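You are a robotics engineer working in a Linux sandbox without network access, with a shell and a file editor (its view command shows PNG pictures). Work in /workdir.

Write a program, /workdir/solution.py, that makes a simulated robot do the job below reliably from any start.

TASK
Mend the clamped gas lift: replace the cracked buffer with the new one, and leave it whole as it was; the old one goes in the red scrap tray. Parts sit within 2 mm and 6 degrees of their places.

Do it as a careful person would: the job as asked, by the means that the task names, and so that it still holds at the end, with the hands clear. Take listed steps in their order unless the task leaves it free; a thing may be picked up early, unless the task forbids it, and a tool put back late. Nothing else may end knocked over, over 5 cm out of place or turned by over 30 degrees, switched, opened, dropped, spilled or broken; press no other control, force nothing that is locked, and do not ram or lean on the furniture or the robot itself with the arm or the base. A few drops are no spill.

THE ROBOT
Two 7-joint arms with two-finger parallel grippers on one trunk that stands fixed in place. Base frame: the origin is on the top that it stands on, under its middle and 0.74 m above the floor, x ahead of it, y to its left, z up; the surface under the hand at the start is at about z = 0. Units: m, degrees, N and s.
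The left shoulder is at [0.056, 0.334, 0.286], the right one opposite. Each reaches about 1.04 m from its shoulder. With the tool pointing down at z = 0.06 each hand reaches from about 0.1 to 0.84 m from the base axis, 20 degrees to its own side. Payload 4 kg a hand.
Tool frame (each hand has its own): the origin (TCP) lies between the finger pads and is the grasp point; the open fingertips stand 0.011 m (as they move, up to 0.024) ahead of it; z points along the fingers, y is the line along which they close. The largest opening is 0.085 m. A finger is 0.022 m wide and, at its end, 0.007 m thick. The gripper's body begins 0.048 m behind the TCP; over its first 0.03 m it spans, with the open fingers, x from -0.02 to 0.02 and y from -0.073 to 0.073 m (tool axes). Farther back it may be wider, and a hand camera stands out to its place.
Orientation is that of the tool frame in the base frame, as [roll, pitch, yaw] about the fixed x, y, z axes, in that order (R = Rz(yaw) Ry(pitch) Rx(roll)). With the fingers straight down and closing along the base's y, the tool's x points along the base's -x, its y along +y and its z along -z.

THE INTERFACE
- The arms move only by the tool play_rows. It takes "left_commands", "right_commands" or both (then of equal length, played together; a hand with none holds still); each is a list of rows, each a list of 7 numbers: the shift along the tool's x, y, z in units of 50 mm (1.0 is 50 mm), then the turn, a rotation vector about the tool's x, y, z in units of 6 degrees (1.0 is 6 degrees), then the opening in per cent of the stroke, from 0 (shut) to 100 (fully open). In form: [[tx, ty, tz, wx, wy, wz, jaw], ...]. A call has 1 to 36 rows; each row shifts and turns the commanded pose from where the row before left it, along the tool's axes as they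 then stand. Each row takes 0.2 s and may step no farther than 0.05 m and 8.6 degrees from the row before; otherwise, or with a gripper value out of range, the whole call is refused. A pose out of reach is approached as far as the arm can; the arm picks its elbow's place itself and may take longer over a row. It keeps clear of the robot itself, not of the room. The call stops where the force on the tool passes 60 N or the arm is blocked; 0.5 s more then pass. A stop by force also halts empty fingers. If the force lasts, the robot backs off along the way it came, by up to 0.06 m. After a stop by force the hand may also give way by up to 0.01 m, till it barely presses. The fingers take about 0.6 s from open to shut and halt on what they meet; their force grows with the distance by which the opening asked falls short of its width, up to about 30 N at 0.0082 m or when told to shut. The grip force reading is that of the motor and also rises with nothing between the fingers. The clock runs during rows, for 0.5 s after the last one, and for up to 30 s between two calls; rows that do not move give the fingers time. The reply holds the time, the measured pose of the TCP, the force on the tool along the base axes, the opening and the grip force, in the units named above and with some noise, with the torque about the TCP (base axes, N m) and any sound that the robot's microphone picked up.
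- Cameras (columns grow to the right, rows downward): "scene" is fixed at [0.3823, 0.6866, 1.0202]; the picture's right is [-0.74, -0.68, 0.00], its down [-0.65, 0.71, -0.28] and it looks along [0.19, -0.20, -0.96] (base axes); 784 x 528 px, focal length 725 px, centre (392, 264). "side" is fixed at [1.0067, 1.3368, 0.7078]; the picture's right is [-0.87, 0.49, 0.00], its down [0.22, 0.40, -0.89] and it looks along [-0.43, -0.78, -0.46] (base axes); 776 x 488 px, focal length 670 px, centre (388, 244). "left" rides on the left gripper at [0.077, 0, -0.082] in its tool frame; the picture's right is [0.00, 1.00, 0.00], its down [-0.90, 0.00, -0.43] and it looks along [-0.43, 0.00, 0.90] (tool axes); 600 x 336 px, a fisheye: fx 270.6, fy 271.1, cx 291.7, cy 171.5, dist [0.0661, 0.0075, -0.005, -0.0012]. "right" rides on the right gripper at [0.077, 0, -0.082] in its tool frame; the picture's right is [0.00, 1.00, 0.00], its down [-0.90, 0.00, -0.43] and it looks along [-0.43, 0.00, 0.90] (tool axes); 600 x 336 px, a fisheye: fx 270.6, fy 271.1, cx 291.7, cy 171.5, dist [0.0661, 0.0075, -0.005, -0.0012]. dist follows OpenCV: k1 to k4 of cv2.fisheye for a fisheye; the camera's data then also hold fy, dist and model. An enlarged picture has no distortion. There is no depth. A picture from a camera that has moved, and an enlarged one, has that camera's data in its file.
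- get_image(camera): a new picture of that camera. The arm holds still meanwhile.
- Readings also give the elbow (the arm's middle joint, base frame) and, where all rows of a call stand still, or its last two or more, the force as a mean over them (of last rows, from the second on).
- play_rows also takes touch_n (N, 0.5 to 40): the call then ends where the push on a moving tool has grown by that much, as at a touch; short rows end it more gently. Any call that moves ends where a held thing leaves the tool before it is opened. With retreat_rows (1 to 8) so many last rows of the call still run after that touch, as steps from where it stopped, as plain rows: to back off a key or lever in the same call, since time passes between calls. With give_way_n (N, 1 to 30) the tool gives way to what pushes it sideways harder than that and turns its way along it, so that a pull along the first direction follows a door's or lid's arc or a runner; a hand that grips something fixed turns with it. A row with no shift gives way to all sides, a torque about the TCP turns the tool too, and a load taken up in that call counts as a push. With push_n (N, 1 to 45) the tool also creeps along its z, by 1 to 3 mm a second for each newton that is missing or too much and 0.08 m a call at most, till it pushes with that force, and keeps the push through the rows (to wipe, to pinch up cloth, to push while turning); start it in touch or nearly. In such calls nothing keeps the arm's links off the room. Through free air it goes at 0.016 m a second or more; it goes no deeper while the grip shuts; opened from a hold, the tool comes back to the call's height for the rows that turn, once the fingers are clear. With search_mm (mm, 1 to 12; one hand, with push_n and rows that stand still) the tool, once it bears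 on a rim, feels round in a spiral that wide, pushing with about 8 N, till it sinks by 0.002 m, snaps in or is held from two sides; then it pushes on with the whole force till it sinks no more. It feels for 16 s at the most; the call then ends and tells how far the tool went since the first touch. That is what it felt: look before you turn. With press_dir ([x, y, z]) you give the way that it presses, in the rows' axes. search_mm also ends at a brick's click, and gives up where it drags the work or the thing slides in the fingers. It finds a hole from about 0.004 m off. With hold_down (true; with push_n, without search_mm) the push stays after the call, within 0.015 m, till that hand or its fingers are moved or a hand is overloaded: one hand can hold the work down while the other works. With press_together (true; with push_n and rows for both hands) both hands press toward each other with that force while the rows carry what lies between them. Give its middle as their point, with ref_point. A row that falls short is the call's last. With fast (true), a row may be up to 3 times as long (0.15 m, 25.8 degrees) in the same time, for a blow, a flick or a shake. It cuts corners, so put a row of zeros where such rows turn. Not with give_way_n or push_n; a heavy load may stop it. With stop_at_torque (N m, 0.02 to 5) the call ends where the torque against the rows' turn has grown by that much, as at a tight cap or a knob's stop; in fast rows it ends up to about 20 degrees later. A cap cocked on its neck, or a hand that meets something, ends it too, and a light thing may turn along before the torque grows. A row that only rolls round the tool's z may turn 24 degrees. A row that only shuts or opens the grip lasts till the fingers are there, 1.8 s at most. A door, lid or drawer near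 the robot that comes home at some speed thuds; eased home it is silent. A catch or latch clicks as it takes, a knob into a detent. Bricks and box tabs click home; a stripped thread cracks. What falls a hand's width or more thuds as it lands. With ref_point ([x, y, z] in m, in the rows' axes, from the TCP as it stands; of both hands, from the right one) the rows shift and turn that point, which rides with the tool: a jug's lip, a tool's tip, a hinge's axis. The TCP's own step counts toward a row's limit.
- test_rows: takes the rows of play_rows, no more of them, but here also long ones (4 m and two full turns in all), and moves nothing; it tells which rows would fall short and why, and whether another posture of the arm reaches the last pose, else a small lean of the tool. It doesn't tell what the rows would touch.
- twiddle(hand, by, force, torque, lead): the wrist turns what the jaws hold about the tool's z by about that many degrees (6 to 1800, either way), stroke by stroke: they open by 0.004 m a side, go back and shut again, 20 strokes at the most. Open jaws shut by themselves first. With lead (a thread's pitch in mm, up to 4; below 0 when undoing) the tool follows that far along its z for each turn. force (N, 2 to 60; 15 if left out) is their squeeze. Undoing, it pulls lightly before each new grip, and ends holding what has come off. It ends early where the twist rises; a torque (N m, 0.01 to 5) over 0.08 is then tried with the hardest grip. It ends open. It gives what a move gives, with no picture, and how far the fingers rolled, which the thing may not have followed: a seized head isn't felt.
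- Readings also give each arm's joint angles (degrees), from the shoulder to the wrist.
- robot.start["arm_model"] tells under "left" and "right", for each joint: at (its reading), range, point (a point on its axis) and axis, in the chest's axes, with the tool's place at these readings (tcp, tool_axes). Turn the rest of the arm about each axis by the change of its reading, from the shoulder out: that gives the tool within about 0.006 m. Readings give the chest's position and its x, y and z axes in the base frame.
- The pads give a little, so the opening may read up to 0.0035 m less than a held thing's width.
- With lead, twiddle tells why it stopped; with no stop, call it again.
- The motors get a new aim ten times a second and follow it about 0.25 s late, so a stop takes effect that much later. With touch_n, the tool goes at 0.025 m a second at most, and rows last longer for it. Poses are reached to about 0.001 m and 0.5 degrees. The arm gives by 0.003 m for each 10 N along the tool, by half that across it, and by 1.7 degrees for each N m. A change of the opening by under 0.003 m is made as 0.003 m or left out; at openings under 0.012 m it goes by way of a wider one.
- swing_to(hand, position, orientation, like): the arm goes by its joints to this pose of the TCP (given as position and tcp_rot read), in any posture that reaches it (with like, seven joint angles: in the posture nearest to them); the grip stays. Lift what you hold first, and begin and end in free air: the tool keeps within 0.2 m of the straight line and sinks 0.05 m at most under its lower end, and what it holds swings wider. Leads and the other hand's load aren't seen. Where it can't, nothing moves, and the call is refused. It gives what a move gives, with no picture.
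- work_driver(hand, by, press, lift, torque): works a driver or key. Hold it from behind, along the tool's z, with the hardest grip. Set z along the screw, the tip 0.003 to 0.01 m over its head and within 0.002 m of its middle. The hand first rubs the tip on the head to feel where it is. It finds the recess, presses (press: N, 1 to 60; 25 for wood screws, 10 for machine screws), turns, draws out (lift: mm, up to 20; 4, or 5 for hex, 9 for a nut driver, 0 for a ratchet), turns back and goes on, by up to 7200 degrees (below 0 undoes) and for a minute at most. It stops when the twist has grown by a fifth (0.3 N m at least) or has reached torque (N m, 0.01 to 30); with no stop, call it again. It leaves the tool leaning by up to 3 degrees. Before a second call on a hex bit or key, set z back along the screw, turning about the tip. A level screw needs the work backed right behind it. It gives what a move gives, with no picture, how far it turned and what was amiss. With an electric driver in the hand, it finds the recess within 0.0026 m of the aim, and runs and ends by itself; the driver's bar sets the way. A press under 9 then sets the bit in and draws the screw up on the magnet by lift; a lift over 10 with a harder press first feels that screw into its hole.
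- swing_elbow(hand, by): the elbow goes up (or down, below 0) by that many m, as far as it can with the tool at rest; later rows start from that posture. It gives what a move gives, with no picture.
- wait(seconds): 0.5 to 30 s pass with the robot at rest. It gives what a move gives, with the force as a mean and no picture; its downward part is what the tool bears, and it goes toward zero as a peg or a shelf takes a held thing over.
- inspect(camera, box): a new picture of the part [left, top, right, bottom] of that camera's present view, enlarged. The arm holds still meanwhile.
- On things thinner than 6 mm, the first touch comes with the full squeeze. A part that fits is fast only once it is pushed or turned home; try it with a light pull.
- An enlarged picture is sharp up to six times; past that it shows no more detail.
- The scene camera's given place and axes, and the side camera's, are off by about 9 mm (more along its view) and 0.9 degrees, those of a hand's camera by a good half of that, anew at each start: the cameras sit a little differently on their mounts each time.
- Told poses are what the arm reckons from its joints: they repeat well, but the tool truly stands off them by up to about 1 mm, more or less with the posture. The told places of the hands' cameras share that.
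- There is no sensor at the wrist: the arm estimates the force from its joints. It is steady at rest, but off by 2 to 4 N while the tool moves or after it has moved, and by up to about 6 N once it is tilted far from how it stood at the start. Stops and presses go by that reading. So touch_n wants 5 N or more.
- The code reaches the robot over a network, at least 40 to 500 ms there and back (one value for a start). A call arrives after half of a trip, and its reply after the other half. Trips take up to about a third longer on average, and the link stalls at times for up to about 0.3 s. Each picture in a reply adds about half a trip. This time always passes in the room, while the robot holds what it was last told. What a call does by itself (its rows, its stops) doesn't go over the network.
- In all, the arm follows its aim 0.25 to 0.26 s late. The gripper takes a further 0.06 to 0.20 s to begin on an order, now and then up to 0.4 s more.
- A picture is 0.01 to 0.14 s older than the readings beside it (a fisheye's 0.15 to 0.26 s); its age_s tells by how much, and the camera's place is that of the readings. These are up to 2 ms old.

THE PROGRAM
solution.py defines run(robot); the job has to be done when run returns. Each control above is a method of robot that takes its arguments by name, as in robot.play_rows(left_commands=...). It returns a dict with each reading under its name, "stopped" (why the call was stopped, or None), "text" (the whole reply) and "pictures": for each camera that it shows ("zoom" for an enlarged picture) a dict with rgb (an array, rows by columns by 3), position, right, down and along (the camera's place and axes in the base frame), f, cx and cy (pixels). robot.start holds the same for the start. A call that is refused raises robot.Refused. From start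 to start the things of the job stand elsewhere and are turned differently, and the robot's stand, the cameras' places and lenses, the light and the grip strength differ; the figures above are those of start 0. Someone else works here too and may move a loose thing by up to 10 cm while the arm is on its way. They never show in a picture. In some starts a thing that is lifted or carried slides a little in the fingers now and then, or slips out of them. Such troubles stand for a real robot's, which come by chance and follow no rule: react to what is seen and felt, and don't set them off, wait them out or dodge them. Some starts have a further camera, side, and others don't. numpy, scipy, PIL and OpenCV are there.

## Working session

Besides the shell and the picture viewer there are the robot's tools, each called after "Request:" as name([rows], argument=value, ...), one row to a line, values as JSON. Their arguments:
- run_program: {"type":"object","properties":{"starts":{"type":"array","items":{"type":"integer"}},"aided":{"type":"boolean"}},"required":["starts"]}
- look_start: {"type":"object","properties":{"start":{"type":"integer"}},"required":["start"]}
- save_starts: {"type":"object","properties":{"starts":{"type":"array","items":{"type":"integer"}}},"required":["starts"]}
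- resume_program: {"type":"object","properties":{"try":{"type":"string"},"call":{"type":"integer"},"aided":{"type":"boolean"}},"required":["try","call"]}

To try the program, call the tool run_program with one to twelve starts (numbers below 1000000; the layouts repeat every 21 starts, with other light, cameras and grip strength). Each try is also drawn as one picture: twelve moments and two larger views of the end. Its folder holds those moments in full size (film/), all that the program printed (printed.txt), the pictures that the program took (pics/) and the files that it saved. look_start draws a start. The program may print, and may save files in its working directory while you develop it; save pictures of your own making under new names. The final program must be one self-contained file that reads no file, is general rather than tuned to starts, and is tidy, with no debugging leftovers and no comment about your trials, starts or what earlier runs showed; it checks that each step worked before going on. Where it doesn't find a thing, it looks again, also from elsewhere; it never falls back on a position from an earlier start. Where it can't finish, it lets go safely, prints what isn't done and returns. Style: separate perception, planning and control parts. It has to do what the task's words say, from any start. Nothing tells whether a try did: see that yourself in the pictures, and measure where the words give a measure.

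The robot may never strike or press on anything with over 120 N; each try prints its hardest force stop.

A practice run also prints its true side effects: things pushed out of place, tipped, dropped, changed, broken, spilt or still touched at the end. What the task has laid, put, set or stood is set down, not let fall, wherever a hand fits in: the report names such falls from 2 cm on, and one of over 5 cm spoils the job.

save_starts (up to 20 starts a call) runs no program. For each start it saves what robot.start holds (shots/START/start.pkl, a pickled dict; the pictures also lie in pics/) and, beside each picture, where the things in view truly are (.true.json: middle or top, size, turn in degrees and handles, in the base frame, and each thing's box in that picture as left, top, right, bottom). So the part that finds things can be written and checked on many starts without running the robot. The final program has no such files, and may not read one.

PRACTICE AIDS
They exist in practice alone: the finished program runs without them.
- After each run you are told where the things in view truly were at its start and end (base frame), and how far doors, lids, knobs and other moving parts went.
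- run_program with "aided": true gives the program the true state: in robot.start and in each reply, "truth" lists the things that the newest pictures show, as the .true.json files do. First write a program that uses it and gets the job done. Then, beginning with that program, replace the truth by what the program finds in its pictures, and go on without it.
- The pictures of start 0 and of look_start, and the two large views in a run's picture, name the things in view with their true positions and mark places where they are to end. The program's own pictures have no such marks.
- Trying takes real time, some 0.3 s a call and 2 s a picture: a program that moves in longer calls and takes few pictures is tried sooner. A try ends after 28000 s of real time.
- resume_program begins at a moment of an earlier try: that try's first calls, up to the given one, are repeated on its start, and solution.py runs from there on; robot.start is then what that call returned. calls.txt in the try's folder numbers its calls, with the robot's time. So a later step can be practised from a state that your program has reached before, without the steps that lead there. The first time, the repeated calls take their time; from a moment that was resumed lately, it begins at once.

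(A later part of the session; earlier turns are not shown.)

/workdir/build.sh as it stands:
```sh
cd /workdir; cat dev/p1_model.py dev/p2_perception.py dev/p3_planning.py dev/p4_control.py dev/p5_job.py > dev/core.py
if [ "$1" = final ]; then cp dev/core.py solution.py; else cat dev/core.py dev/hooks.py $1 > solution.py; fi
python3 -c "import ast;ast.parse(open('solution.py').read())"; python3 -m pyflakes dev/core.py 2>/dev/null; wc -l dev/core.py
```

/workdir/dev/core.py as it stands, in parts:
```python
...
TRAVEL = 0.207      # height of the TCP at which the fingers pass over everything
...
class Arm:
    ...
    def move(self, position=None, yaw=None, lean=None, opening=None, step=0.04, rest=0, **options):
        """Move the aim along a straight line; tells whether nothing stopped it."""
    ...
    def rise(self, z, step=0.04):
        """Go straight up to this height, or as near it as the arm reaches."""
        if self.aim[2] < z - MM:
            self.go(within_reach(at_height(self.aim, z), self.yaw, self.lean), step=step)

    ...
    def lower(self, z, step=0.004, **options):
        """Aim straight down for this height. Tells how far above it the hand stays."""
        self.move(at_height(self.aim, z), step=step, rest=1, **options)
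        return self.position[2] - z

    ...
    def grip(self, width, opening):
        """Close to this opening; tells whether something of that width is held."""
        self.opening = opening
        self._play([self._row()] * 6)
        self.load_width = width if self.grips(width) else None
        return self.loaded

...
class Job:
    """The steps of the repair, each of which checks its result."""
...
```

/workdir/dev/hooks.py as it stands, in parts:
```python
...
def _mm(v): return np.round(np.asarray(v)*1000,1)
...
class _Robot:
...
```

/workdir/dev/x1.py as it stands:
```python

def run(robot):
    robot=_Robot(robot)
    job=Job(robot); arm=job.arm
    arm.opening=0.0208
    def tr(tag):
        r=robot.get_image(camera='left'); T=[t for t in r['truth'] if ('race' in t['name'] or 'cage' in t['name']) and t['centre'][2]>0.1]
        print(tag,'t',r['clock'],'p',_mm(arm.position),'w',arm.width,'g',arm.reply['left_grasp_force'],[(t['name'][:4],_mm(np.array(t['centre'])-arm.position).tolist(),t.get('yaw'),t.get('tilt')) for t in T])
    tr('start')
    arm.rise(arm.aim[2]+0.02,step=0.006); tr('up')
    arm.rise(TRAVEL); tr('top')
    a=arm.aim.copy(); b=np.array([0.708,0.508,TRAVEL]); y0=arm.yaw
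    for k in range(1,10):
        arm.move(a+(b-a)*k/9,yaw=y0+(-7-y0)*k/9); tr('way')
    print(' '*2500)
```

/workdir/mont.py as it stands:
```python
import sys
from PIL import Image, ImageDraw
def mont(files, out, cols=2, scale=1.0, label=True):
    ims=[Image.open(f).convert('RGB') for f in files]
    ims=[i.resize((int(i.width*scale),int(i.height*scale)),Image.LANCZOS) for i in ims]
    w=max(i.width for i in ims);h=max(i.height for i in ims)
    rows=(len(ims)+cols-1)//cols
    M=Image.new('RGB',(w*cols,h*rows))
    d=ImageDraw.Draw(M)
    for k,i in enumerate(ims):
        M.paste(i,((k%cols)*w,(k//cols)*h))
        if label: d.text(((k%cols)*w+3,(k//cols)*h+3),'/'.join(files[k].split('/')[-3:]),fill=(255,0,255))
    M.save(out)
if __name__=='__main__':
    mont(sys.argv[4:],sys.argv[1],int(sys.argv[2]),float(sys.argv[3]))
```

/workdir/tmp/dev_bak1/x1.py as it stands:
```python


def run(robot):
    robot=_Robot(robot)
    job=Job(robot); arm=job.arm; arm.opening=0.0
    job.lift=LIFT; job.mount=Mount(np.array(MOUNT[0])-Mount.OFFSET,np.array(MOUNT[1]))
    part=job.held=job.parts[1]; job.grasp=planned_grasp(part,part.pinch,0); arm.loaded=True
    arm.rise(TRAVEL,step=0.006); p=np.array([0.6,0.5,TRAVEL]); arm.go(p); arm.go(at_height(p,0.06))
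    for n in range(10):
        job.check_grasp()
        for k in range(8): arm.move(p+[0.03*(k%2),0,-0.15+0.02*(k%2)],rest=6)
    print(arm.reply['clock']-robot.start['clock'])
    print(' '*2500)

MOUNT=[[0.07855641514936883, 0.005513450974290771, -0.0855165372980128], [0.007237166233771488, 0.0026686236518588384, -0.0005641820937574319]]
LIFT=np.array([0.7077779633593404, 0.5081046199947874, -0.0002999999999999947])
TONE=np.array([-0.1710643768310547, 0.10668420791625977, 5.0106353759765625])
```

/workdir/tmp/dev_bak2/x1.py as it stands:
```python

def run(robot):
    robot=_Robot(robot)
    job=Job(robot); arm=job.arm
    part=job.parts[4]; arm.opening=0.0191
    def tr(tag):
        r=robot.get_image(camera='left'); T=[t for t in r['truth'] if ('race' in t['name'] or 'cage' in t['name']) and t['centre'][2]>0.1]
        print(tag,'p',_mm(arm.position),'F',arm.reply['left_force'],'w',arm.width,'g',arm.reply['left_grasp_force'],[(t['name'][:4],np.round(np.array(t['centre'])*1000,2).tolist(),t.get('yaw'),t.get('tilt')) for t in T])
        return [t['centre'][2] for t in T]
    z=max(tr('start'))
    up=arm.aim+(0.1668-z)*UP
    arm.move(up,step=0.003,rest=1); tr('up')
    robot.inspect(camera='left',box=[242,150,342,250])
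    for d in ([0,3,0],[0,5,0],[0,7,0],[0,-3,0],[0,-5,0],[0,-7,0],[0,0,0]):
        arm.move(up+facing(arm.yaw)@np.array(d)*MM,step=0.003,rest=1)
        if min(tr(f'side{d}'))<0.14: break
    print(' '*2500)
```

```bash
cd /workdir; sed -n 300,560p dev/p5_job.py; cat dev/hooks.py; cat ov.sh tmp/ed.py tmp/f.sh
```

```text
                place = self.locate(stand) + stand.solid.height * UP
                _, yaw, room = plan_hand(self.obstacles(stand), place, [self.grasp], part.opening)
                if room > 0:
                    return self.set_down(place, yaw)
        self.park_on_bench()

    def park_on_bench(self):
        """Stand the held part on a bare place of the bench."""
        part = self.held
        if part is self.sleeve:
            self.check_grasp()
        keep_from = [thing[0] for thing in self.tall_things()]
        if part is self.sleeve:
            keep_from += [place for place in (self.new_buffer.place, self.tray and self.tray.middle)
                          if place is not None]
        place = None
        for _ in range(4):
            obstacles = self.obstacles()
            if place is not None:
                room = self.bench.distance_from(~self.bench.bare)[flat_distance(self.bench.cells, place) < MM]
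                _, yaw, left = plan_hand(obstacles, place, [self.grasp], part.opening)
                if left > 0.002 and room.min() > part.solid.radius + 0.004:
                    return self.set_down(place, yaw)
            place, yaw = plan_parking(self.bench, obstacles, part, self.grasp, keep_from,
                                      self.arm.reply["right_position"])
            if part is not self.sleeve:
                self.travel(place + 0.015 * outward(place), yaw, self.grasp.lean)
                self.survey()
        raise Setback(f"no place stays free for the {part.name}")

    def scrap(self):
        """Stand the held part in the tray and see that it is there."""
        part = self.held
        self.find_tray()
        place = self.tray.middle + TRAY_FLOOR * UP
        _, yaw, _ = plan_hand(self.obstacles(), place, [self.grasp], part.opening)
        if yaw is None:
            raise Failure("the scrap tray is out of reach")
        self.set_down(place, yaw)
        if not self.is_in_tray(part):
            raise Setback(f"the {part.name} isn't in the tray")

    def is_in_tray(self, part):
        self.find_tray()
        view = self.mount.view(self.close_look(part.solid, self.tray.middle, 0.05))
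        origin, score = fit_solid(view, part.solid, self.tray.middle + TRAY_FLOOR * UP, 0.03)
        return score > 0.8 * GOOD_FIT and self.tray.outside(origin) < -0.012

    def fetch(self, part):
        """Find a part on the bench or on its stand and pick it up."""
        arm, place = self.arm, self.locate(part)
        propped = self.is_on_stand(part)
        flat = part.thin and not propped
        pinch = 0.0 if flat else part.pinch
        grasps = [planned_grasp(part, pinch, part.lean + more) for more in (0, 12, 24)]
        obstacles = self.obstacles(part, part.stand) if propped else self.obstacles(part)
        grasp, yaw, room = plan_hand(obstacles, place, grasps, part.opening)
        if room < -0.002:
            obstacles = obstacles[~self.bench.lies_beyond(obstacles)]
            grasp, yaw, room = plan_hand(obstacles, place, grasps, part.opening)
        if room < -0.002:
            raise Failure(f"the hand can't get at the {part.name}")
        above = part.solid.height - pinch + 0.028
        self.travel(grasp.tcp_for(place, yaw), yaw, grasp.lean, part.opening)
        arm.go(grasp.tcp_for(place, yaw) + above * UP, rest=2)
        origin = self.recognise(part, place)
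        if origin is None or abs(origin[2] - place[2]) > 0.008:
            raise Setback(f"the {part.name} isn't where it was")
        arm.go(grasp.tcp_for(origin, yaw) + (above - 0.005) * UP)
        self.reach_round(part, origin, grasp, yaw, flat)
        if flat and arm.width > 0.96 * part.width:  # held at its widest, a low ring has too little hold
            for other in (yaw - 22, yaw + 22):
                if fits(obstacles, grasp.tcp_for(origin, other), other, grasp.lean, part.opening):
                    self.let_go()
                    arm.go(grasp.tcp_for(origin, other) + 2 * MM * UP, other)
                    self.reach_round(part, origin, grasp, other, flat)
                    break
        part.place = None
        if not propped:
            self.bench.mark(origin, part.solid.radius + 0.004, bare=True)
        arm.rise(arm.aim[2] + 0.02, step=0.006)

    def reach_round(self, part, origin, grasp, yaw, flat):
        """Lower the open fingers round a part, onto the bench if it lies flat there, and close them."""
        arm, tcp = self.arm, grasp.tcp_for(origin, yaw)
        arm.lower(tcp[2] - (5 * MM if flat else 0), step=0.005, touch_n=16)
        if arm.position[2] > tcp[2] + (MM if flat else 3 * MM):
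            raise Setback(f"the fingers don't get down round the {part.name}")
        self.close_on(part, Grasp(arm.axes.T @ (origin - arm.position) * [1, 0, 1], grasp.lean))

    def put_on(self):
        """Thread the held part on the rod and lower it to its seat; where it catches, try a little aside."""
        arm, part, yaw = self.arm, self.held, easy_yaw(self.lift)
        for aside in np.array([(0, 0, 0), (0.8, 0, 0), (-0.8, 0, 0), (0, 0.8, 0), (0, -0.8, 0)]) * MM:
            self.travel(self.grasp.tcp_for(self.lift, yaw), yaw, self.grasp.lean)
            self.check_grasp()
            if not 0.5 * part.lean - 3 < self.grasp.lean < 42:
                raise Setback(f"the {part.name} has turned in the fingers")
            tcp = self.grasp.tcp_for(self.lift, yaw) + facing(yaw) @ aside
            arm.go(at_height(tcp, arm.aim[2]), lean=self.grasp.lean)
            arm.settle(tcp + (ROD_TOP + 2.5 * MM) * UP, [0.6 * MM, 0.6 * MM, 1.5 * MM])
            probe = 3.2 * MM if part.thin else 5 * MM
            if all(arm.get_past(tcp[2] + ledge, probe) for ledge in part.ledges):
                seat = tcp[2] + self.seat_of(part)[2] - self.lift[2]
                arm.lower(seat - 1.8 * MM, step=0.005)
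                if abs(arm.position[2] - seat) < 2 * MM:
                    part.on_rod = True
                    self.let_go()
                    arm.rise(TRAVEL, step=0.015)
                    if self.is_on_seat(part):
                        return
                    raise Setback(f"the {part.name} isn't on its seat")
            arm.rise(self.travel_height(), step=0.006)
        raise Setback(f"the {part.name} doesn't go on the rod")

    def press_cap(self):
        """Press the cap with the shut fingertips until it clicks, and feel that it is home."""
        arm = self.arm
        home = self.lift[2] + CAP_TOP + SHUT_FINGERTIP
        for _ in range(3):
            self.travel(self.lift, easy_yaw(self.lift), 0, opening=0)
            loose = arm.feel_height(home + CAP_TRAVEL)
            clicked = False
            while not clicked and arm.push < 47 and arm.aim[2] > home - 0.05:
                arm.lower(arm.aim[2] - 0.004, step=0.002)
                clicked = arm.heard("snap", "click") or arm.position[2] < loose - 0.7 * CAP_TRAVEL
            arm.rise(TRAVEL, step=0.01)
            if arm.feel_height(home) < home + (0.7 if clicked else 0.35) * CAP_TRAVEL:
                self.cap_is_fast = True
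                arm.rise(TRAVEL)
                return
        raise Failure("the cap doesn't click home")

    # ---- steps --------------------------------------------------------------

    def recover(self, part):
        """After a setback: free the hand and find out whether the part is on the rod."""
        arm = self.arm
        if self.held is not None and not arm.loaded:
            part.place = None if part.on_rod else at_height(arm.position, self.lift[2])
            self.let_go()
        if self.held is not None and part.on_rod:
            self.let_go()
        arm.rise(self.travel_height(), step=0.015)
        arm.regain_posture()
        if self.held is not None:
            self.park()
        elif part.place is None or flat_distance(part.place, self.lift) < 0.04:
            part.on_rod = self.is_on_seat(part)
            part.place = None if part.on_rod else self.lift

    def persevere(self, part, attempt_step):
        """Try a step again and again, with the hand freed in between."""
        setback = None
        for attempt in range(ATTEMPTS):
            try:
                if setback is not None:
                    self.recover(part)
                return attempt_step(attempt)
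            except Setback as error:
                setback = error
        raise Failure(f"{part.name}: {setback}")

    def remove(self, part):
        """Take a part off the rod and put it away. One that was dropped is left where it lies."""
        def attempt_step(attempt):
            if part is self.cap and part.on_rod:
                self.pull_cap(attempt)
            elif part.on_rod:
                self.take_off(part)
            elif part is self.old_buffer:
                self.fetch(part)
            else:
                return self.locate(part)
            if part is self.old_buffer:
                self.scrap()
            else:
                self.park()
            self.arm.rise(TRAVEL)
            self.arm.regain_posture()

        self.persevere(part, attempt_step)

    def refit(self, part):
        def attempt_step(_):
            if not part.on_rod:
                self.fetch(part)
                self.put_on()

        self.persevere(part, attempt_step)

    def as_one_or_singly(self, step, *singles):
        """Do a step with the lower race and the cage as one; if they have come apart, with one after the other."""
        try:
            step(self.laden_race)
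        except Missing:
            self.laden_race.place = None
            for part in singles:
                part.on_rod = self.is_on_seat(part)
                step(part)

    def free_new_buffer(self):
        """Move the washer from the new buffer onto the cracked one."""
        washer = self.washer

        def attempt_step(_):
            if washer.stand is self.new_buffer and self.is_on_stand(washer):
                self.fetch(washer)
                washer.stand = self.old_buffer
                self.park()

        self.persevere(washer, attempt_step)

    def check_scrap(self):
        if not self.is_in_tray(self.old_buffer):
            self.remove(self.old_buffer)

    def steps(self):
        """The steps in their order: name, method and arguments."""
        upper_parts = [self.cap, self.washer, self.sleeve, self.upper_race]
        return [
            ("find the lift", self.gauge_lift),
            ("survey the bench", self.map_bench),
            *[(f"take off the {part.name}", self.remove, part) for part in upper_parts],
            ("take off the cage and the lower race", self.as_one_or_singly, self.remove, self.cage, self.lower_race),
            ("put the cracked buffer in the scrap tray", self.remove, self.old_buffer),
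            ("take the washer off the new buffer", self.free_new_buffer),
            ("fit the new buffer", self.refit, self.new_buffer),
            ("fit the lower race and the cage", self.as_one_or_singly, self.refit, self.lower_race, self.cage),
            *[(f"fit the {part.name}", self.refit, part) for part in upper_parts[::-1]],
            ("press the cap home", self.press_cap),
            ("check the scrap tray", self.check_scrap),
        ]

    def withdraw(self):
        """Put down what is still held and take the hand away from the work."""
        arm = self.arm
        if self.held is not None:
            self.recover(self.held)
        arm.rise(TRAVEL)
        if self.lift is not None:
            tcp, yaw = lookouts(self.lift)[2]
            arm.go(tcp, yaw, 0, FULL_OPENING)


def run(robot):
    job = Job(robot)
    steps = job.steps()
    try:
        while steps:
            _, method, *arguments = steps[0]
            method(*arguments)
            steps.pop(0)
        print("The buffer is replaced, the lift is whole and the old buffer is in the scrap tray.")
    except (Failure, robot.Refused) as failure:
        print(f"Stopped: {failure}. Not done: {'; '.join(step[0] for step in steps)}.")
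    try:
        job.withdraw()
    except (Failure, robot.Refused) as failure:
        print(f"The hand could not be withdrawn: {failure}.")


# ---- development logging (not part of the final program)
import pickle as _pk, time as _time, traceback as _tb
np.set_printoptions(suppress=True, linewidth=200, precision=1)
_S={'n':0,'job':None,'shots':[],'truth':None}
def _mm(v): return np.round(np.asarray(v)*1000,1)
def _log(*a): print(f"[{_S['n']}]",*a)
class _Robot:
    def __init__(s,r):
        s._r=r; s.start=r.start; s.Refused=r.Refused
        if 'left' not in (s.start.get('pictures') or {}): s.start={**s.start,'pictures':r.get_image(camera='left')['pictures']}
    def __getattr__(s,name):
        f=getattr(s._r,name)
        def g(**k):
            try: r=f(**k)
            except s._r.Refused as e: _log('REFUSED',name,e); raise
            _S['n']+=1
            if r.get('truth') and r.get('pictures'): _S['truth']=r['truth']
            ex=[x[:110] for x in r['text'].split('\n') if x.startswith(('heard','stopped','row','it ','the '))] if name in('play_rows','swing_to') else []
            if ex or name=='swing_to': _log('   !',name,*ex,'p',_mm(r['left_position']),'F',r['left_force'],'w',r['left_gripper_width'],'q',np.round(r['left_joint angles']).astype(int))
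            return r
        return g
def _wrap(owner,name,after=None,before=None):
    isdict=isinstance(owner,dict); f=owner[name] if isdict else getattr(owner,name)
    def g(*a,**k):
        if before: before(*a,**k)
        try: r=f(*a,**k)
        except Setback as e:
            if not getattr(e,'_l',0): e._l=1; j=_S['job']; _log('SETBACK in',name,':',e,'p',_mm(j.arm.position),'aim',_mm(j.arm.aim),'w',j.arm.width,'q',np.round(j.arm.reply['left_joint angles']).astype(int))
            raise
        if after: after(r,*a,**k)
        return r
    if isdict: owner[name]=g
    else: setattr(owner,name,g)
def _keep(r,arm,*a):
    _S['last']=r; j=_S['job']; ok,b=cv2.imencode('.png',np.ascontiguousarray(r.picture['rgb']))
    _S['shots'].append(dict(n=_S['n'],why=[f.name for f in _tb.extract_stack() if f.name not in('g','_keep','run','<lambda>')][-4:],pic={**r.picture,'rgb':None},png=b,tcp=r.tcp,w=arm.width,held=j.held and j.held.name,grasp=j.grasp and (j.grasp.origin,j.grasp.lean),truth=_S['truth']))
_wrap(Arm,'wide_shot',_keep); _wrap(Arm,'close_shot',_keep); _wrap(Arm,'go'); _wrap(Arm,'move')
_wrap(Arm,'settle',lambda r,arm,*a:_S.__setitem__('settle',f"{_mm(r)}/{_S['n']-_S['n0']}"),lambda *a:_S.__setitem__('n0',_S['n']))
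_wrap(Arm,'feel_height',lambda r,arm,e:_log('  felt',_mm(r),'exp',_mm(e),'F',arm.push))
_G=globals()
_wrap(_G,'calibrate',lambda r,*a:_log('calib',_mm(r[0].offset),np.degrees(r[0].twist).round(2),_mm(r[1]),'misfit',_mm(r[2])))
_wrap(_G,'fit_solid',lambda r,*a,**k:_S.setdefault('fits',[]).append(r))
_wrap(_G,'fit_grasp',lambda r,m,s,p,g,w:_log('  grasp',_mm(g.origin),'->',_mm(r[0].origin),'lean %.1f->%.1f score %.2f w %.1f'%(g.lean,r[0].lean,r[1],w*1000)))
_wrap(_G,'plan_hand',lambda r,*a:_S.__setitem__('hand',r))
def _tone(j,p):
    s=_S['last']; v=j.mount.view(s); o=max(_S['fits'],key=lambda f:f[1])[0]
    return (np.median(v.tones_at(p.solid.top_face(o)),axis=0)-j.bench.tone).astype(float).round(2).tolist()
def _h(): g,y,r=_S['hand']; return 'yaw %.0f lean %.0f room %.0f'%(y,g.lean,r*1000) if g else 'unreachable'
_wrap(Job,'map_bench',lambda r,j:_log('tray',j.tray and (_mm(j.tray.middle),int(j.tray.turn)),'buffer',None if j.new_buffer.place is None else _mm(j.new_buffer.place),'tone',j.bench.tone.astype(float).round(2).tolist()))
_wrap(Bench,'find_tray',lambda r,*a:_S.__setitem__('ts',r[1]))
_wrap(Job,'find_tray',lambda r,j:_log('  tray',_mm(j.tray.middle),j.tray.turn,'%.2f'%_S['ts']))
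_wrap(Bench,'find_part',lambda r,*a:_S.__setitem__('fp',(_S.get('fp','')+' / ' if len(a)>4 and a[4] else '')+' '.join('%d,%d:%.2f'%(p[0]*1000,p[1]*1000,s) for p,s in sorted(r,key=lambda x:-x[1])[:4])))
_wrap(Job,'recognise',lambda r,j,p,pl:_log('  seen',p.name,_mm(pl),'->',None if r is None else _mm(r),[round(f[1],2) for f in _S['fits']],_tone(j,p),'|',_S.pop('fp',None) or _h()),lambda *a:_S.__setitem__('fits',[]))
_wrap(Job,'shows_on_seat',lambda r,j,p:_log('  seat',p.name,r,_mm(_S['fits'][-1][0]-j.seat_of(p))[:2],'%.2f'%_S['fits'][-1][1]))
_wrap(Job,'is_in_tray',lambda r,j,p:_log('  intray',r,_mm(_S['fits'][-1][0]),'%.2f'%_S['fits'][-1][1]))
_wrap(Job,'close_on',lambda r,j,p,g:_log('grip',p.name,'w',_mm(j.arm.width),'ask',_mm(j.arm.opening),'g',j.arm.reply['left_grasp_force'],'z',_mm(j.arm.position[2]),'settle',_S.pop('settle','')))
_wrap(Job,'set_down',lambda r,j,pl,y,**k:_log('  set',_mm(pl),_h(),'q',np.round(j.arm.reply['left_joint angles']).astype(int)))
_wrap(Arm,'get_past',lambda r,a,z,s:_log('  ledge',r,_mm(a.position[2]-z),'F',a.reply['left_force'],'settle',_S.pop('settle','')) if not r or 'settle' in _S else None)
_wrap(Job,'let_go',None,lambda j:_log('  seated dz',_mm(j.arm.position+j.arm.axes@j.grasp.origin-j.seat_of(j.held)),'F',j.arm.reply['left_force']) if j.held.on_rod else None)
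for _n in('park','scrap','fetch','put_on','pull_cap','take_off','check_grasp','recover','reach_round'): _wrap(Job,_n)
_wrap(Job,'recover',None,lambda j,p:_log('RECOVER',p.name))
_init=Job.__init__
def _i(s,r): _S['job']=s; _init(s,r)
Job.__init__=_i
_run=run
def run(robot):
    t=_time.time()
    try: _run(_Robot(robot))
    finally:
        j=_S['job']
        _pk.dump(dict(shots=_S['shots'],mount=(j.mount.offset,j.mount.twist),lift=j.lift,bare=j.bench and j.bench.bare,tone=j.bench and j.bench.tone),open('log.pkl','wb'))
        print('calls',_S['n'],'pics',len(_S['shots']),'cpu %.0f'%_time.process_time(),'real %.0f'%(_time.time()-t))
        print(' '*2500)
for r in runs/$1*; do echo $r; grep -E 'SETBACK|REFUS|False|calls|Stop|could|thud|> None|Trace|Error' $r/printed.txt | sed 's/ q \[.*//' | cut -c1-${2:-170} | head -${3:-14}; done
def sub(path, old, new):
    s=open(path).read()
    assert s.count(old)==1, (path, old, s.count(old))
    open(path,'w').write(s.replace(old,new))
m,p,pl,c,j=['/workdir/dev/'+n for n in ('p1_model.py','p2_perception.py','p3_planning.py','p4_control.py','p5_job.py')]
h='/workdir/dev/hooks.py'
f () 
{ 
    grep -v '^ *$' runs/$1/printed.txt | sed 's/ q \[.*//; s/; the commanded pose is now the measured one//; s/ | [0-9]*,.*//' | cut -c1-150 | awk -F'[][]' -v a=$2 -v b=$3 '$2>=a && $2<=b'
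}
```

```bash
cd /workdir; sed -i "s/'t',r\['clock'\],/'t',arm.reply.get('clock'),/" dev/x1.py; sh build.sh dev/x1.py; . tmp/f.sh; f 049_start15 160 200; grep -n '' runs/049_start15/calls.txt | sed -n 168,184p | cut -c1-200
```

```text
1460 dev/core.py
[160]   ledge True -4.8 F [0.2, -0.3, 1.9] settle [-0.3 -0.6 -0.6]/2
[163]   seated dz [-0.2  0.2  0.5] F [-0.9, 0.3, 4.8]
[167]   seat new buffer True [0.3 0. ] 0.55
[170]   seen lower race with the ball cage [423.5 295.7 116.4] -> [423.1 296.5 116.4] [0.33, 0.71] [0.39, -1.18, -0.38]
[173]   seen lower race with the ball cage [423.1 296.5 116.4] -> [423.  296.6 116.4] [0.31, 0.71] [0.39, -1.18, -0.39] | yaw -28 lean 0 room 12
[176] grip lower race with the ball cage w 24.8 ask 20.8 g 18.5 z 139.2 settle 
[179]    ! play_rows heard: thud stopped in row 7 (left hand): the held thing left the tool p [613.5 436.6 206.7] F [0.3, -0.9, -0.5] w 0.02
[179] SETBACK in move : it left the fingers p [613.5 436.6 206.7] aim [613.5 436.6 206.7] w 0.02
[179] RECOVER lower race with the ball cage
[183]   seen lower race with the ball cage [613.5 436.6   1.5] -> None [0.09, 0.11, 0.08] [0.98, -0.19, -1.09]
[184]   seen lower race with the ball cage [698.4 504.  116.4] -> None [0.2, 0.21, 0.2] [0.31, -1.43, -0.01] | yaw -28 lean 0 room 12
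[185]   seen lower race with the ball cage [648.4 508.  116.4] -> None [0.12, 0.1, 0.18] [0.02, -0.27, -0.58] | yaw -28 lean 0 room 12
[186]   seen lower race with the ball cage [652.4 600.  116.4] -> None [0.16, 0.13, 0.16] [0.31, -0.47, -0.12] | yaw -28 lean 0 room 12
[189]   seen lower race with the ball cage [668.4 518.  116.4] -> None [0.16, 0.12, 0.17] [0.02, -0.26, -0.46]
[190]   seen lower race with the ball cage [668.4 616.  116.4] -> None [0.16, 0.14, 0.16] [0.31, -0.47, -0.17] | yaw -28 lean 0 room 12
[191]   seen lower race with the ball cage [688.4 636.  116.4] -> None [0.16, 0.14, 0.23] [0.3, -0.47, -0.1] | yaw -28 lean 0 room 12
[192]   seen lower race with the ball cage [770.4 552.  116.4] -> None [0.2, 0.11, 0.24] [0.35, -0.52, -0.43] | yaw -28 lean 0 room 12
[195]   seen lower race with the ball cage [696.4 506.  116.4] -> None [0.23, 0.23, 0.23] [0.3, -1.44, 0.01]
[196]   seen lower race with the ball cage [636.4 508.  116.4] -> None [0.14, 0.13, 0.21] [0.01, -0.27, -0.46] | yaw -28 lean 0 room 12
[197]   seen lower race with the ball cage [702.4 540.  116.4] -> None [0.17, 0.16, 0.17] [0.3, -0.47, -0.04] | yaw -28 lean 0 room 12
[198]   seen lower race with the ball cage [636.4 608.  116.4] -> None [0.16, 0.15, 0.17] [0.31, -0.47, -0.07] | yaw -28 lean 0 room 12
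168:168 332.7 s play_rows
169:169 333.0 s get_image
170:170 333.7 s inspect
171:171 335.9 s play_rows
172:172 337.4 s play_rows
173:173 337.8 s inspect
174:174 339.1 s play_rows
175:175 341.6 s play_rows
176:176 343.8 s play_rows
177:177 345.4 s play_rows
178:178 346.6 s play_rows
179:179 348.8 s play_rows
180:180 350.4 s play_rows
181:181 351.8 s play_rows
182:182 352.1 s get_image
183:183 352.8 s inspect
184:184 353.8 s inspect
```

Request:
resume_program(try="049_start15", call=176, aided=true)

```text
start 15: the program ran to its end; ended at 362 s after 24 calls; force stops 0; side effects: gl race0 is still touched; picture: runs/051_start15/film.png
truly, at the start (base frame, m): new buffer middle [0.494, 0.481, 0.008], turned -172.0 degrees; outer sleeve middle [0.708, 0.508, 0.094], turned -135.0 degrees; copper washer middle [0.708, 0.508, 0.153], turned -135.0 degrees; retaining cap middle [0.708, 0.508, 0.163], turned -135.0 degrees; scrap tray top [0.581, 0.409, 0.004], turned -68.0 degrees
truly, at the end (base frame, m): new buffer middle [0.708, 0.508, 0.123], turned -166.0 degrees; bearing race middle [0.708, 0.509, 0.183], turned -134.0 degrees; ball cage middle [0.708, 0.509, 0.187], turned -135.0 degrees; bearing race middle [0.566, 0.534, 0.016], turned -128.0 degrees; outer sleeve middle [0.424, 0.296, 0.058], turned -156.0 degrees; copper washer middle [0.582, 0.409, 0.02], turned 86.0 degrees; retaining cap middle [0.567, 0.535, 0.007], turned 141.0 degrees; cracked buffer middle [0.582, 0.408, 0.012], turned 83.0 degrees; scrap tray top [0.581, 0.409, 0.004], turned -68.0 degrees; red scrap tray middle [0.581, 0.409, 0.013], turned -68.0 degrees; leaflet middle [0.73, 0.265, 0.133], turned -137.0 degrees
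```

```bash
cd /workdir; grep -v '^ *$' runs/051_start15/printed.txt | cut -c1-260
```

```text
start t 343.8 p [422.9 296.9 139.3] w 0.0248 g 18.4 [('bear', [0.1, 0.1, -22.3], -156.0, 0), ('ball', [0.1, 0.1, -18.3], -156.0, 0)]
up t 346.4 p [422.6 296.7 159.6] w 0.0248 g 18.5 [('bear', [0.4, 0.3, -22.6], -156.0, 0), ('ball', [-0.6, 0.3, -18.6], -156.0, 0)]
top t 348.1 p [423.1 297.1 207.7] w 0.0248 g 18.3 [('bear', [-0.1, -0.1, -23.7], -156.0, 0), ('ball', [-0.1, -0.1, -19.7], -156.0, 0)]
way t 349.6 p [455.3 320.4 205.6] w 0.0248 g 18.5 [('bear', [-0.3, -0.4, -22.6], -153.0, 0), ('ball', [-0.3, -0.4, -18.6], -153.0, 0)]
way t 351.0 p [486.8 344.4 206.2] w 0.0248 g 18.2 [('bear', [0.2, -0.4, -22.2], -151.0, 0), ('ball', [0.2, -0.4, -18.2], -151.0, 0)]
way t 352.4 p [518.1 367.4 205.8] w 0.0248 g 18.5 [('bear', [-0.1, -0.4, -22.8], -149.0, 0), ('ball', [-0.1, -0.4, -18.8], -149.0, 0)]
way t 353.9 p [550.6 391.2 206.8] w 0.0248 g 18.5 [('bear', [-0.6, -0.2, -22.8], -146.0, 0), ('ball', [-0.6, -0.2, -18.8], -146.0, 0)]
way t 355.3 p [581.4 414.2 206.1] w 0.0248 g 19.2 [('bear', [-0.4, 0.8, -23.1], -144.0, 0), ('ball', [-0.4, -0.2, -19.1], -144.0, 0)]
way t 356.9 p [612.7 438.1 205.9] w 0.0248 g 18.3 [('bear', [0.3, -0.1, -22.9], -142.0, 0), ('ball', [0.3, -0.1, -18.9], -142.0, 0)]
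way t 358.4 p [644.6 461.9 206.5] w 0.0248 g 18.5 [('bear', [0.4, 0.1, -23.5], -139.0, 0), ('ball', [0.4, 0.1, -19.5], -139.0, 0)]
way t 360.0 p [676.2 484.9 205.7] w 0.0248 g 18.1 [('bear', [-0.2, 0.1, -22.7], -137.0, 0), ('ball', [-0.2, 0.1, -18.7], -137.0, 0)]
way t 361.6 p [707.7 508.9 206.4] w 0.0248 g 18.7 [('bear', [0.3, 0.1, -23.4], -134.0, 0), ('ball', [0.3, 0.1, -19.4], -135.0, 0)]
```

```bash
cd /workdir; cat > dev/x1.py <<'E'

def run(robot):
    robot=_Robot(robot)
    job=Job(robot); arm=job.arm
    arm.opening=0.0208
    def tr(tag):
        r=robot.get_image(camera='left'); T=[t for t in r['truth'] if ('race' in t['name'] or 'cage' in t['name'])]
        print(tag,'t',arm.reply.get('clock'),'p',_mm(arm.position),'w',arm.width,'g',arm.reply['left_grasp_force'],[(t['name'][:4],_mm(np.array(t['centre'])-arm.position).tolist(),t.get('yaw'),t.get('tilt')) for t in T])
    arm.rise(arm.aim[2]+0.02,step=0.006)
    arm.rise(TRAVEL)
    a=arm.aim.copy(); b=np.array([0.708,0.508,TRAVEL]); y0=arm.yaw
    for k in range(6):
        arm.move(b,yaw=-7,rest=2); tr('there')
        arm.move(a,yaw=y0,rest=2); tr('back')
    print(' '*2500)
E
sh build.sh dev/x1.py
```

```text
1460 dev/core.py
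```

Request:
resume_program(try="049_start15", call=176, aided=true)

```text
start 15: the program crashed; ended at 348 s after 3 calls; force stops 0; side effects: none; picture: runs/052_start15/film.png
truly, at the start (base frame, m): new buffer middle [0.494, 0.481, 0.008], turned -172.0 degrees; outer sleeve middle [0.708, 0.508, 0.094], turned -135.0 degrees; copper washer middle [0.708, 0.508, 0.153], turned -135.0 degrees; retaining cap middle [0.708, 0.508, 0.163], turned -135.0 degrees; scrap tray top [0.581, 0.409, 0.004], turned -68.0 degrees
truly, at the end (base frame, m): new buffer middle [0.708, 0.508, 0.123], turned -166.0 degrees; bearing race middle [0.42, 0.29, 0.117], turned -158.0 degrees; ball cage middle [0.466, 0.275, 0.003], turned -139.0 degrees; bearing race middle [0.566, 0.534, 0.016], turned -128.0 degrees; outer sleeve middle [0.424, 0.296, 0.058], turned -156.0 degrees; copper washer middle [0.582, 0.409, 0.02], turned 86.0 degrees; retaining cap middle [0.567, 0.535, 0.007], turned 141.0 degrees; cracked buffer middle [0.582, 0.408, 0.012], turned 83.0 degrees; scrap tray top [0.581, 0.409, 0.004], turned -68.0 degrees; red scrap tray middle [0.581, 0.409, 0.013], turned -68.0 degrees; leaflet middle [0.73, 0.265, 0.133], turned -137.0 degrees
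[2]    ! play_rows heard: thud stopped in row 1 (left hand): the held thing left the tool; the commanded pose is now the measured one p [422.6 296.5 178.4] F [2.2, 0.0, -0.8] w 0.0207 q [  10   16    6  113   -2   50 -155]
[2] SETBACK in go : the arm was stopped on its way p [422.6 296.5 178.4] aim [422.6 296.5 178.4] w 0.0207 q [  10   16    6  113   -2   50 -155]
Traceback (most recent call last):
  File "solution.py", line 1545, in run
    arm.rise(TRAVEL)
    ~~~~~~~~^^^^^^^^
  File "solution.py", line 811, in rise
    self.go(within_reach(at_height(self.aim, z), self.yaw, self.lean), step=step)
    ~~~~~~~^^^^^^^^^^^^^^^^^^^^^^^^^^^^^^^^^^^^^^^^^^^^^^^^^^^^^^^^^^^^^^^^^^^^^^
  File "solution.py", line 1488, in g
    try: r=f(*a,**k)
           ~^^^^^^^^
  File "solution.py", line 798, in go
    raise Setback("the arm was stopped on its way")
<run_path>.Setback: the arm was stopped on its way
```

```bash
cd /workdir; grep -v '^ *$' runs/052_start15/printed.txt | cut -c1-260
```

```text
[2]    ! play_rows heard: thud stopped in row 1 (left hand): the held thing left the tool; the commanded pose is now the measured one p [422.6 296.5 178.4] F [2.2, 0.0, -0.8] w 0.0207 q [  10   16    6  113   -2   50 -155]
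[2] SETBACK in go : the arm was stopped on its way p [422.6 296.5 178.4] aim [422.6 296.5 178.4] w 0.0207 q [  10   16    6  113   -2   50 -155]
Traceback (most recent call last):
  File "solution.py", line 1545, in run
    arm.rise(TRAVEL)
    ~~~~~~~~^^^^^^^^
  File "solution.py", line 811, in rise
    self.go(within_reach(at_height(self.aim, z), self.yaw, self.lean), step=step)
    ~~~~~~~^^^^^^^^^^^^^^^^^^^^^^^^^^^^^^^^^^^^^^^^^^^^^^^^^^^^^^^^^^^^^^^^^^^^^^
  File "solution.py", line 1488, in g
    try: r=f(*a,**k)
           ~^^^^^^^^
  File "solution.py", line 798, in go
    raise Setback("the arm was stopped on its way")
<run_path>.Setback: the arm was stopped on its way
```

```bash
cd /workdir; for s in 0 2 3 7 13 15 16 17 18 19; do echo $s $(grep 'grip lower race with' runs/049_start$s/printed.txt | cut -c1-90 | sed 's/lower race with the ball cage//'); done; for s in 15 16 18; do grep -c . runs/049_start$s/calls.txt; grep -E 'grip (cap|sleeve|new|cracked)' runs/049_start$s/printed.txt | cut -c1-70; done
```

```text
0 [91] grip w 24.9 ask 20.8 g 17.8 z 154.1 settle [-0.1 -0.4 - [170] grip w 24.9 ask 20.8 g 17.6 z 137.9 settle
2 [91] grip w 24.8 ask 20.8 g 24.0 z 153.1 settle [ 0.1 -0.2 [170] grip w 24.8 ask 20.8 g 21.0 z 137.9 settle
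3 [91] grip w 24.9 ask 20.8 g 18.8 z 153.3 settle [-0.2 -0.3 [170] grip w 24.3 ask 20.8 g 19.3 z 137.7 settle
7 [91] grip w 24.8 ask 20.8 g 19.0 z 154.0 settle [ 0.7 0.4 - [170] grip w 24.5 ask 20.8 g 19.4 z 138.0 settle
13 [93] grip w 24.8 ask 20.8 g 19.0 z 153.0 settle [-0.2 -0.1 [174] grip w 24.8 ask 20.8 g 19.0 z 136.8 settle
15 [97] grip w 24.8 ask 20.8 g 18.7 z 154.8 settle [-0.1 0.1 [176] grip w 24.8 ask 20.8 g 18.5 z 139.2 settle
16 [97] grip w 24.4 ask 20.8 g 21.3 z 153.3 settle [-0.3 0.2 - [176] grip w 24.4 ask 20.8 g 6.1 z 137.3 settle
17 [94] grip w 24.8 ask 20.8 g 17.2 z 153.8 settle [-0.1 -0.2 [193] grip w 24.5 ask 20.8 g 17.5 z 138.3 settle [206] grip w 24.1 ask 20.8 g 16.9 z 138.1 settle
18 [93] grip w 24.8 ask 20.8 g 17.8 z 154.2 settle [ 0.1 0.4 - [181] grip w 24.8 ask 20.8 g 17.9 z 138.3 settle
19 [92] grip w 24.8 ask 20.8 g 18.4 z 153.9 settle [-0. 0.1 - [171] grip w 23.2 ask 20.8 g 18.9 z 137.2 settle
299
[33] grip cap w 17.8 ask 0.0 g 39.2 z 184.5 settle [ 0.2 -0.5 -0.1]/2
[63] grip sleeve w 49.6 ask 0.0 g 39.5 z 144.5 settle [-0.2  0.3 -0.3]
[111] grip cracked buffer w 23.7 ask 0.0 g 38.4 z 144.8 settle [ 0.  -
[152] grip new buffer w 19.2 ask 0.0 g 39.0 z 29.5 settle 
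303
[35] grip cap w 17.7 ask 0.0 g 22.0 z 182.5 settle [ 0.1 -0.3  0.1]/4
[65] grip sleeve w 49.6 ask 0.0 g 21.9 z 142.8 settle [ 0.6 -0.2 -0.2]
[111] grip cracked buffer w 23.5 ask 0.0 g 21.5 z 142.9 settle [-0.1  
[152] grip new buffer w 19.1 ask 0.0 g 22.0 z 28.2 settle 
[224] grip sleeve w 49.6 ask 0.0 g 22.1 z 106.0 settle 
[274] grip cap w 18.0 ask 0.0 g 21.6 z 28.1 settle 
308
[33] grip cap w 17.6 ask 0.0 g 32.4 z 183.2 settle [ 0.4  0.1 -0.1]/2
[63] grip sleeve w 49.6 ask 0.0 g 32.2 z 143.4 settle [ 0.1 -0.1 -0.2]
[107] grip cracked buffer w 23.7 ask 0.0 g 31.5 z 143.0 settle [-0.3 -
[148] grip new buffer w 19.2 ask 0.0 g 32.5 z 28.6 settle 
[225] grip sleeve w 49.6 ask 0.0 g 31.8 z 106.4 settle 
[277] grip cap w 18.1 ask 0.0 g 31.7 z 29.0 settle 
```

```bash
cd /workdir; cat > dev/x1.py <<'E'

def run(robot):
    robot=_Robot(robot)
    job=Job(robot); arm=job.arm
    arm.opening=0.0208; arm.load_width=0.0251
    STEP=0.04
    def tr(tag):
        r=robot.get_image(camera='left'); T=[t for t in r['truth'] if ('race' in t['name'] or 'cage' in t['name']) and t['centre'][2]>0.1]
        print(tag,'t',arm.reply.get('clock'),'p',_mm(arm.position),'w',arm.width,'g',arm.reply['left_grasp_force'],[(t['name'][:4],_mm(np.array(t['centre'])-arm.position).tolist(),t.get('yaw'),t.get('tilt')) for t in T])
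    try:
        arm.rise(arm.aim[2]+0.02,step=0.006)
        arm.rise(TRAVEL,step=STEP)
        a=arm.aim.copy(); b=np.array([0.69,0.49,TRAVEL]); y0=arm.yaw
        for k in range(8):
            arm.move(b,yaw=-7,rest=2,step=STEP); print('there',arm.width,arm.reply['left_grasp_force'])
            arm.move(a,yaw=y0,rest=2,step=STEP); print('back',arm.width,arm.reply['left_grasp_force'])
        tr('end')
    except Setback: pass
    print(' '*2500)
E
sh build.sh dev/x1.py
```

```text
1460 dev/core.py
```

Request:
resume_program(try="049_start2", call=170, aided=true)

```text
start 2: the program ran to its end; ended at 358 s after 20 calls; force stops 0; side effects: gl race0 is still touched; picture: runs/053_start2/film.png
truly, at the start (base frame, m): new buffer middle [0.615, 0.541, 0.008], turned 100.0 degrees; outer sleeve middle [0.708, 0.508, 0.094], turned -135.0 degrees; copper washer middle [0.708, 0.508, 0.153], turned -135.0 degrees; retaining cap middle [0.708, 0.508, 0.163], turned -135.0 degrees; scrap tray top [0.505, 0.464, 0.004], turned 50.0 degrees; red scrap tray middle [0.505, 0.464, 0.013], turned 50.0 degrees
truly, at the end (base frame, m): new buffer middle [0.708, 0.508, 0.123], turned 169.0 degrees; bearing race middle [0.424, 0.289, 0.186], turned -159.0 degrees; ball cage middle [0.423, 0.289, 0.19], turned -158.0 degrees; bearing race middle [0.6, 0.409, 0.016], turned -141.0 degrees; outer sleeve middle [0.424, 0.29, 0.058], turned -157.0 degrees; copper washer middle [0.506, 0.461, 0.02], turned 136.0 degrees; retaining cap middle [0.601, 0.41, 0.007], turned -127.0 degrees; cracked buffer middle [0.506, 0.462, 0.012], turned -149.0 degrees; scrap tray top [0.505, 0.464, 0.004], turned 50.0 degrees; red scrap tray middle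 [0.505, 0.464, 0.013], turned 50.0 degrees; leaflet middle [0.688, 0.262, 0.133], turned -132.0 degrees
```

```bash
cd /workdir; grep -v '^ *$' runs/053_start2/printed.txt | cut -c1-260
```

```text
there 0.0248 20.3
back 0.0248 20.0
there 0.0248 19.8
back 0.0248 20.9
there 0.0248 20.5
back 0.0248 20.6
there 0.0248 20.7
back 0.0248 21.0
there 0.0248 20.2
back 0.0248 20.8
there 0.0248 20.8
back 0.0248 20.4
there 0.0248 20.0
back 0.0248 20.6
there 0.0248 20.5
back 0.0248 20.2
end t 357.9 p [423.8 289.2 207.2] w 0.0248 g 20.2 [('bear', [0.2, -0.2, -21.2], -159.0, 0), ('ball', [-0.8, -0.2, -17.2], -158.0, 0)]
```

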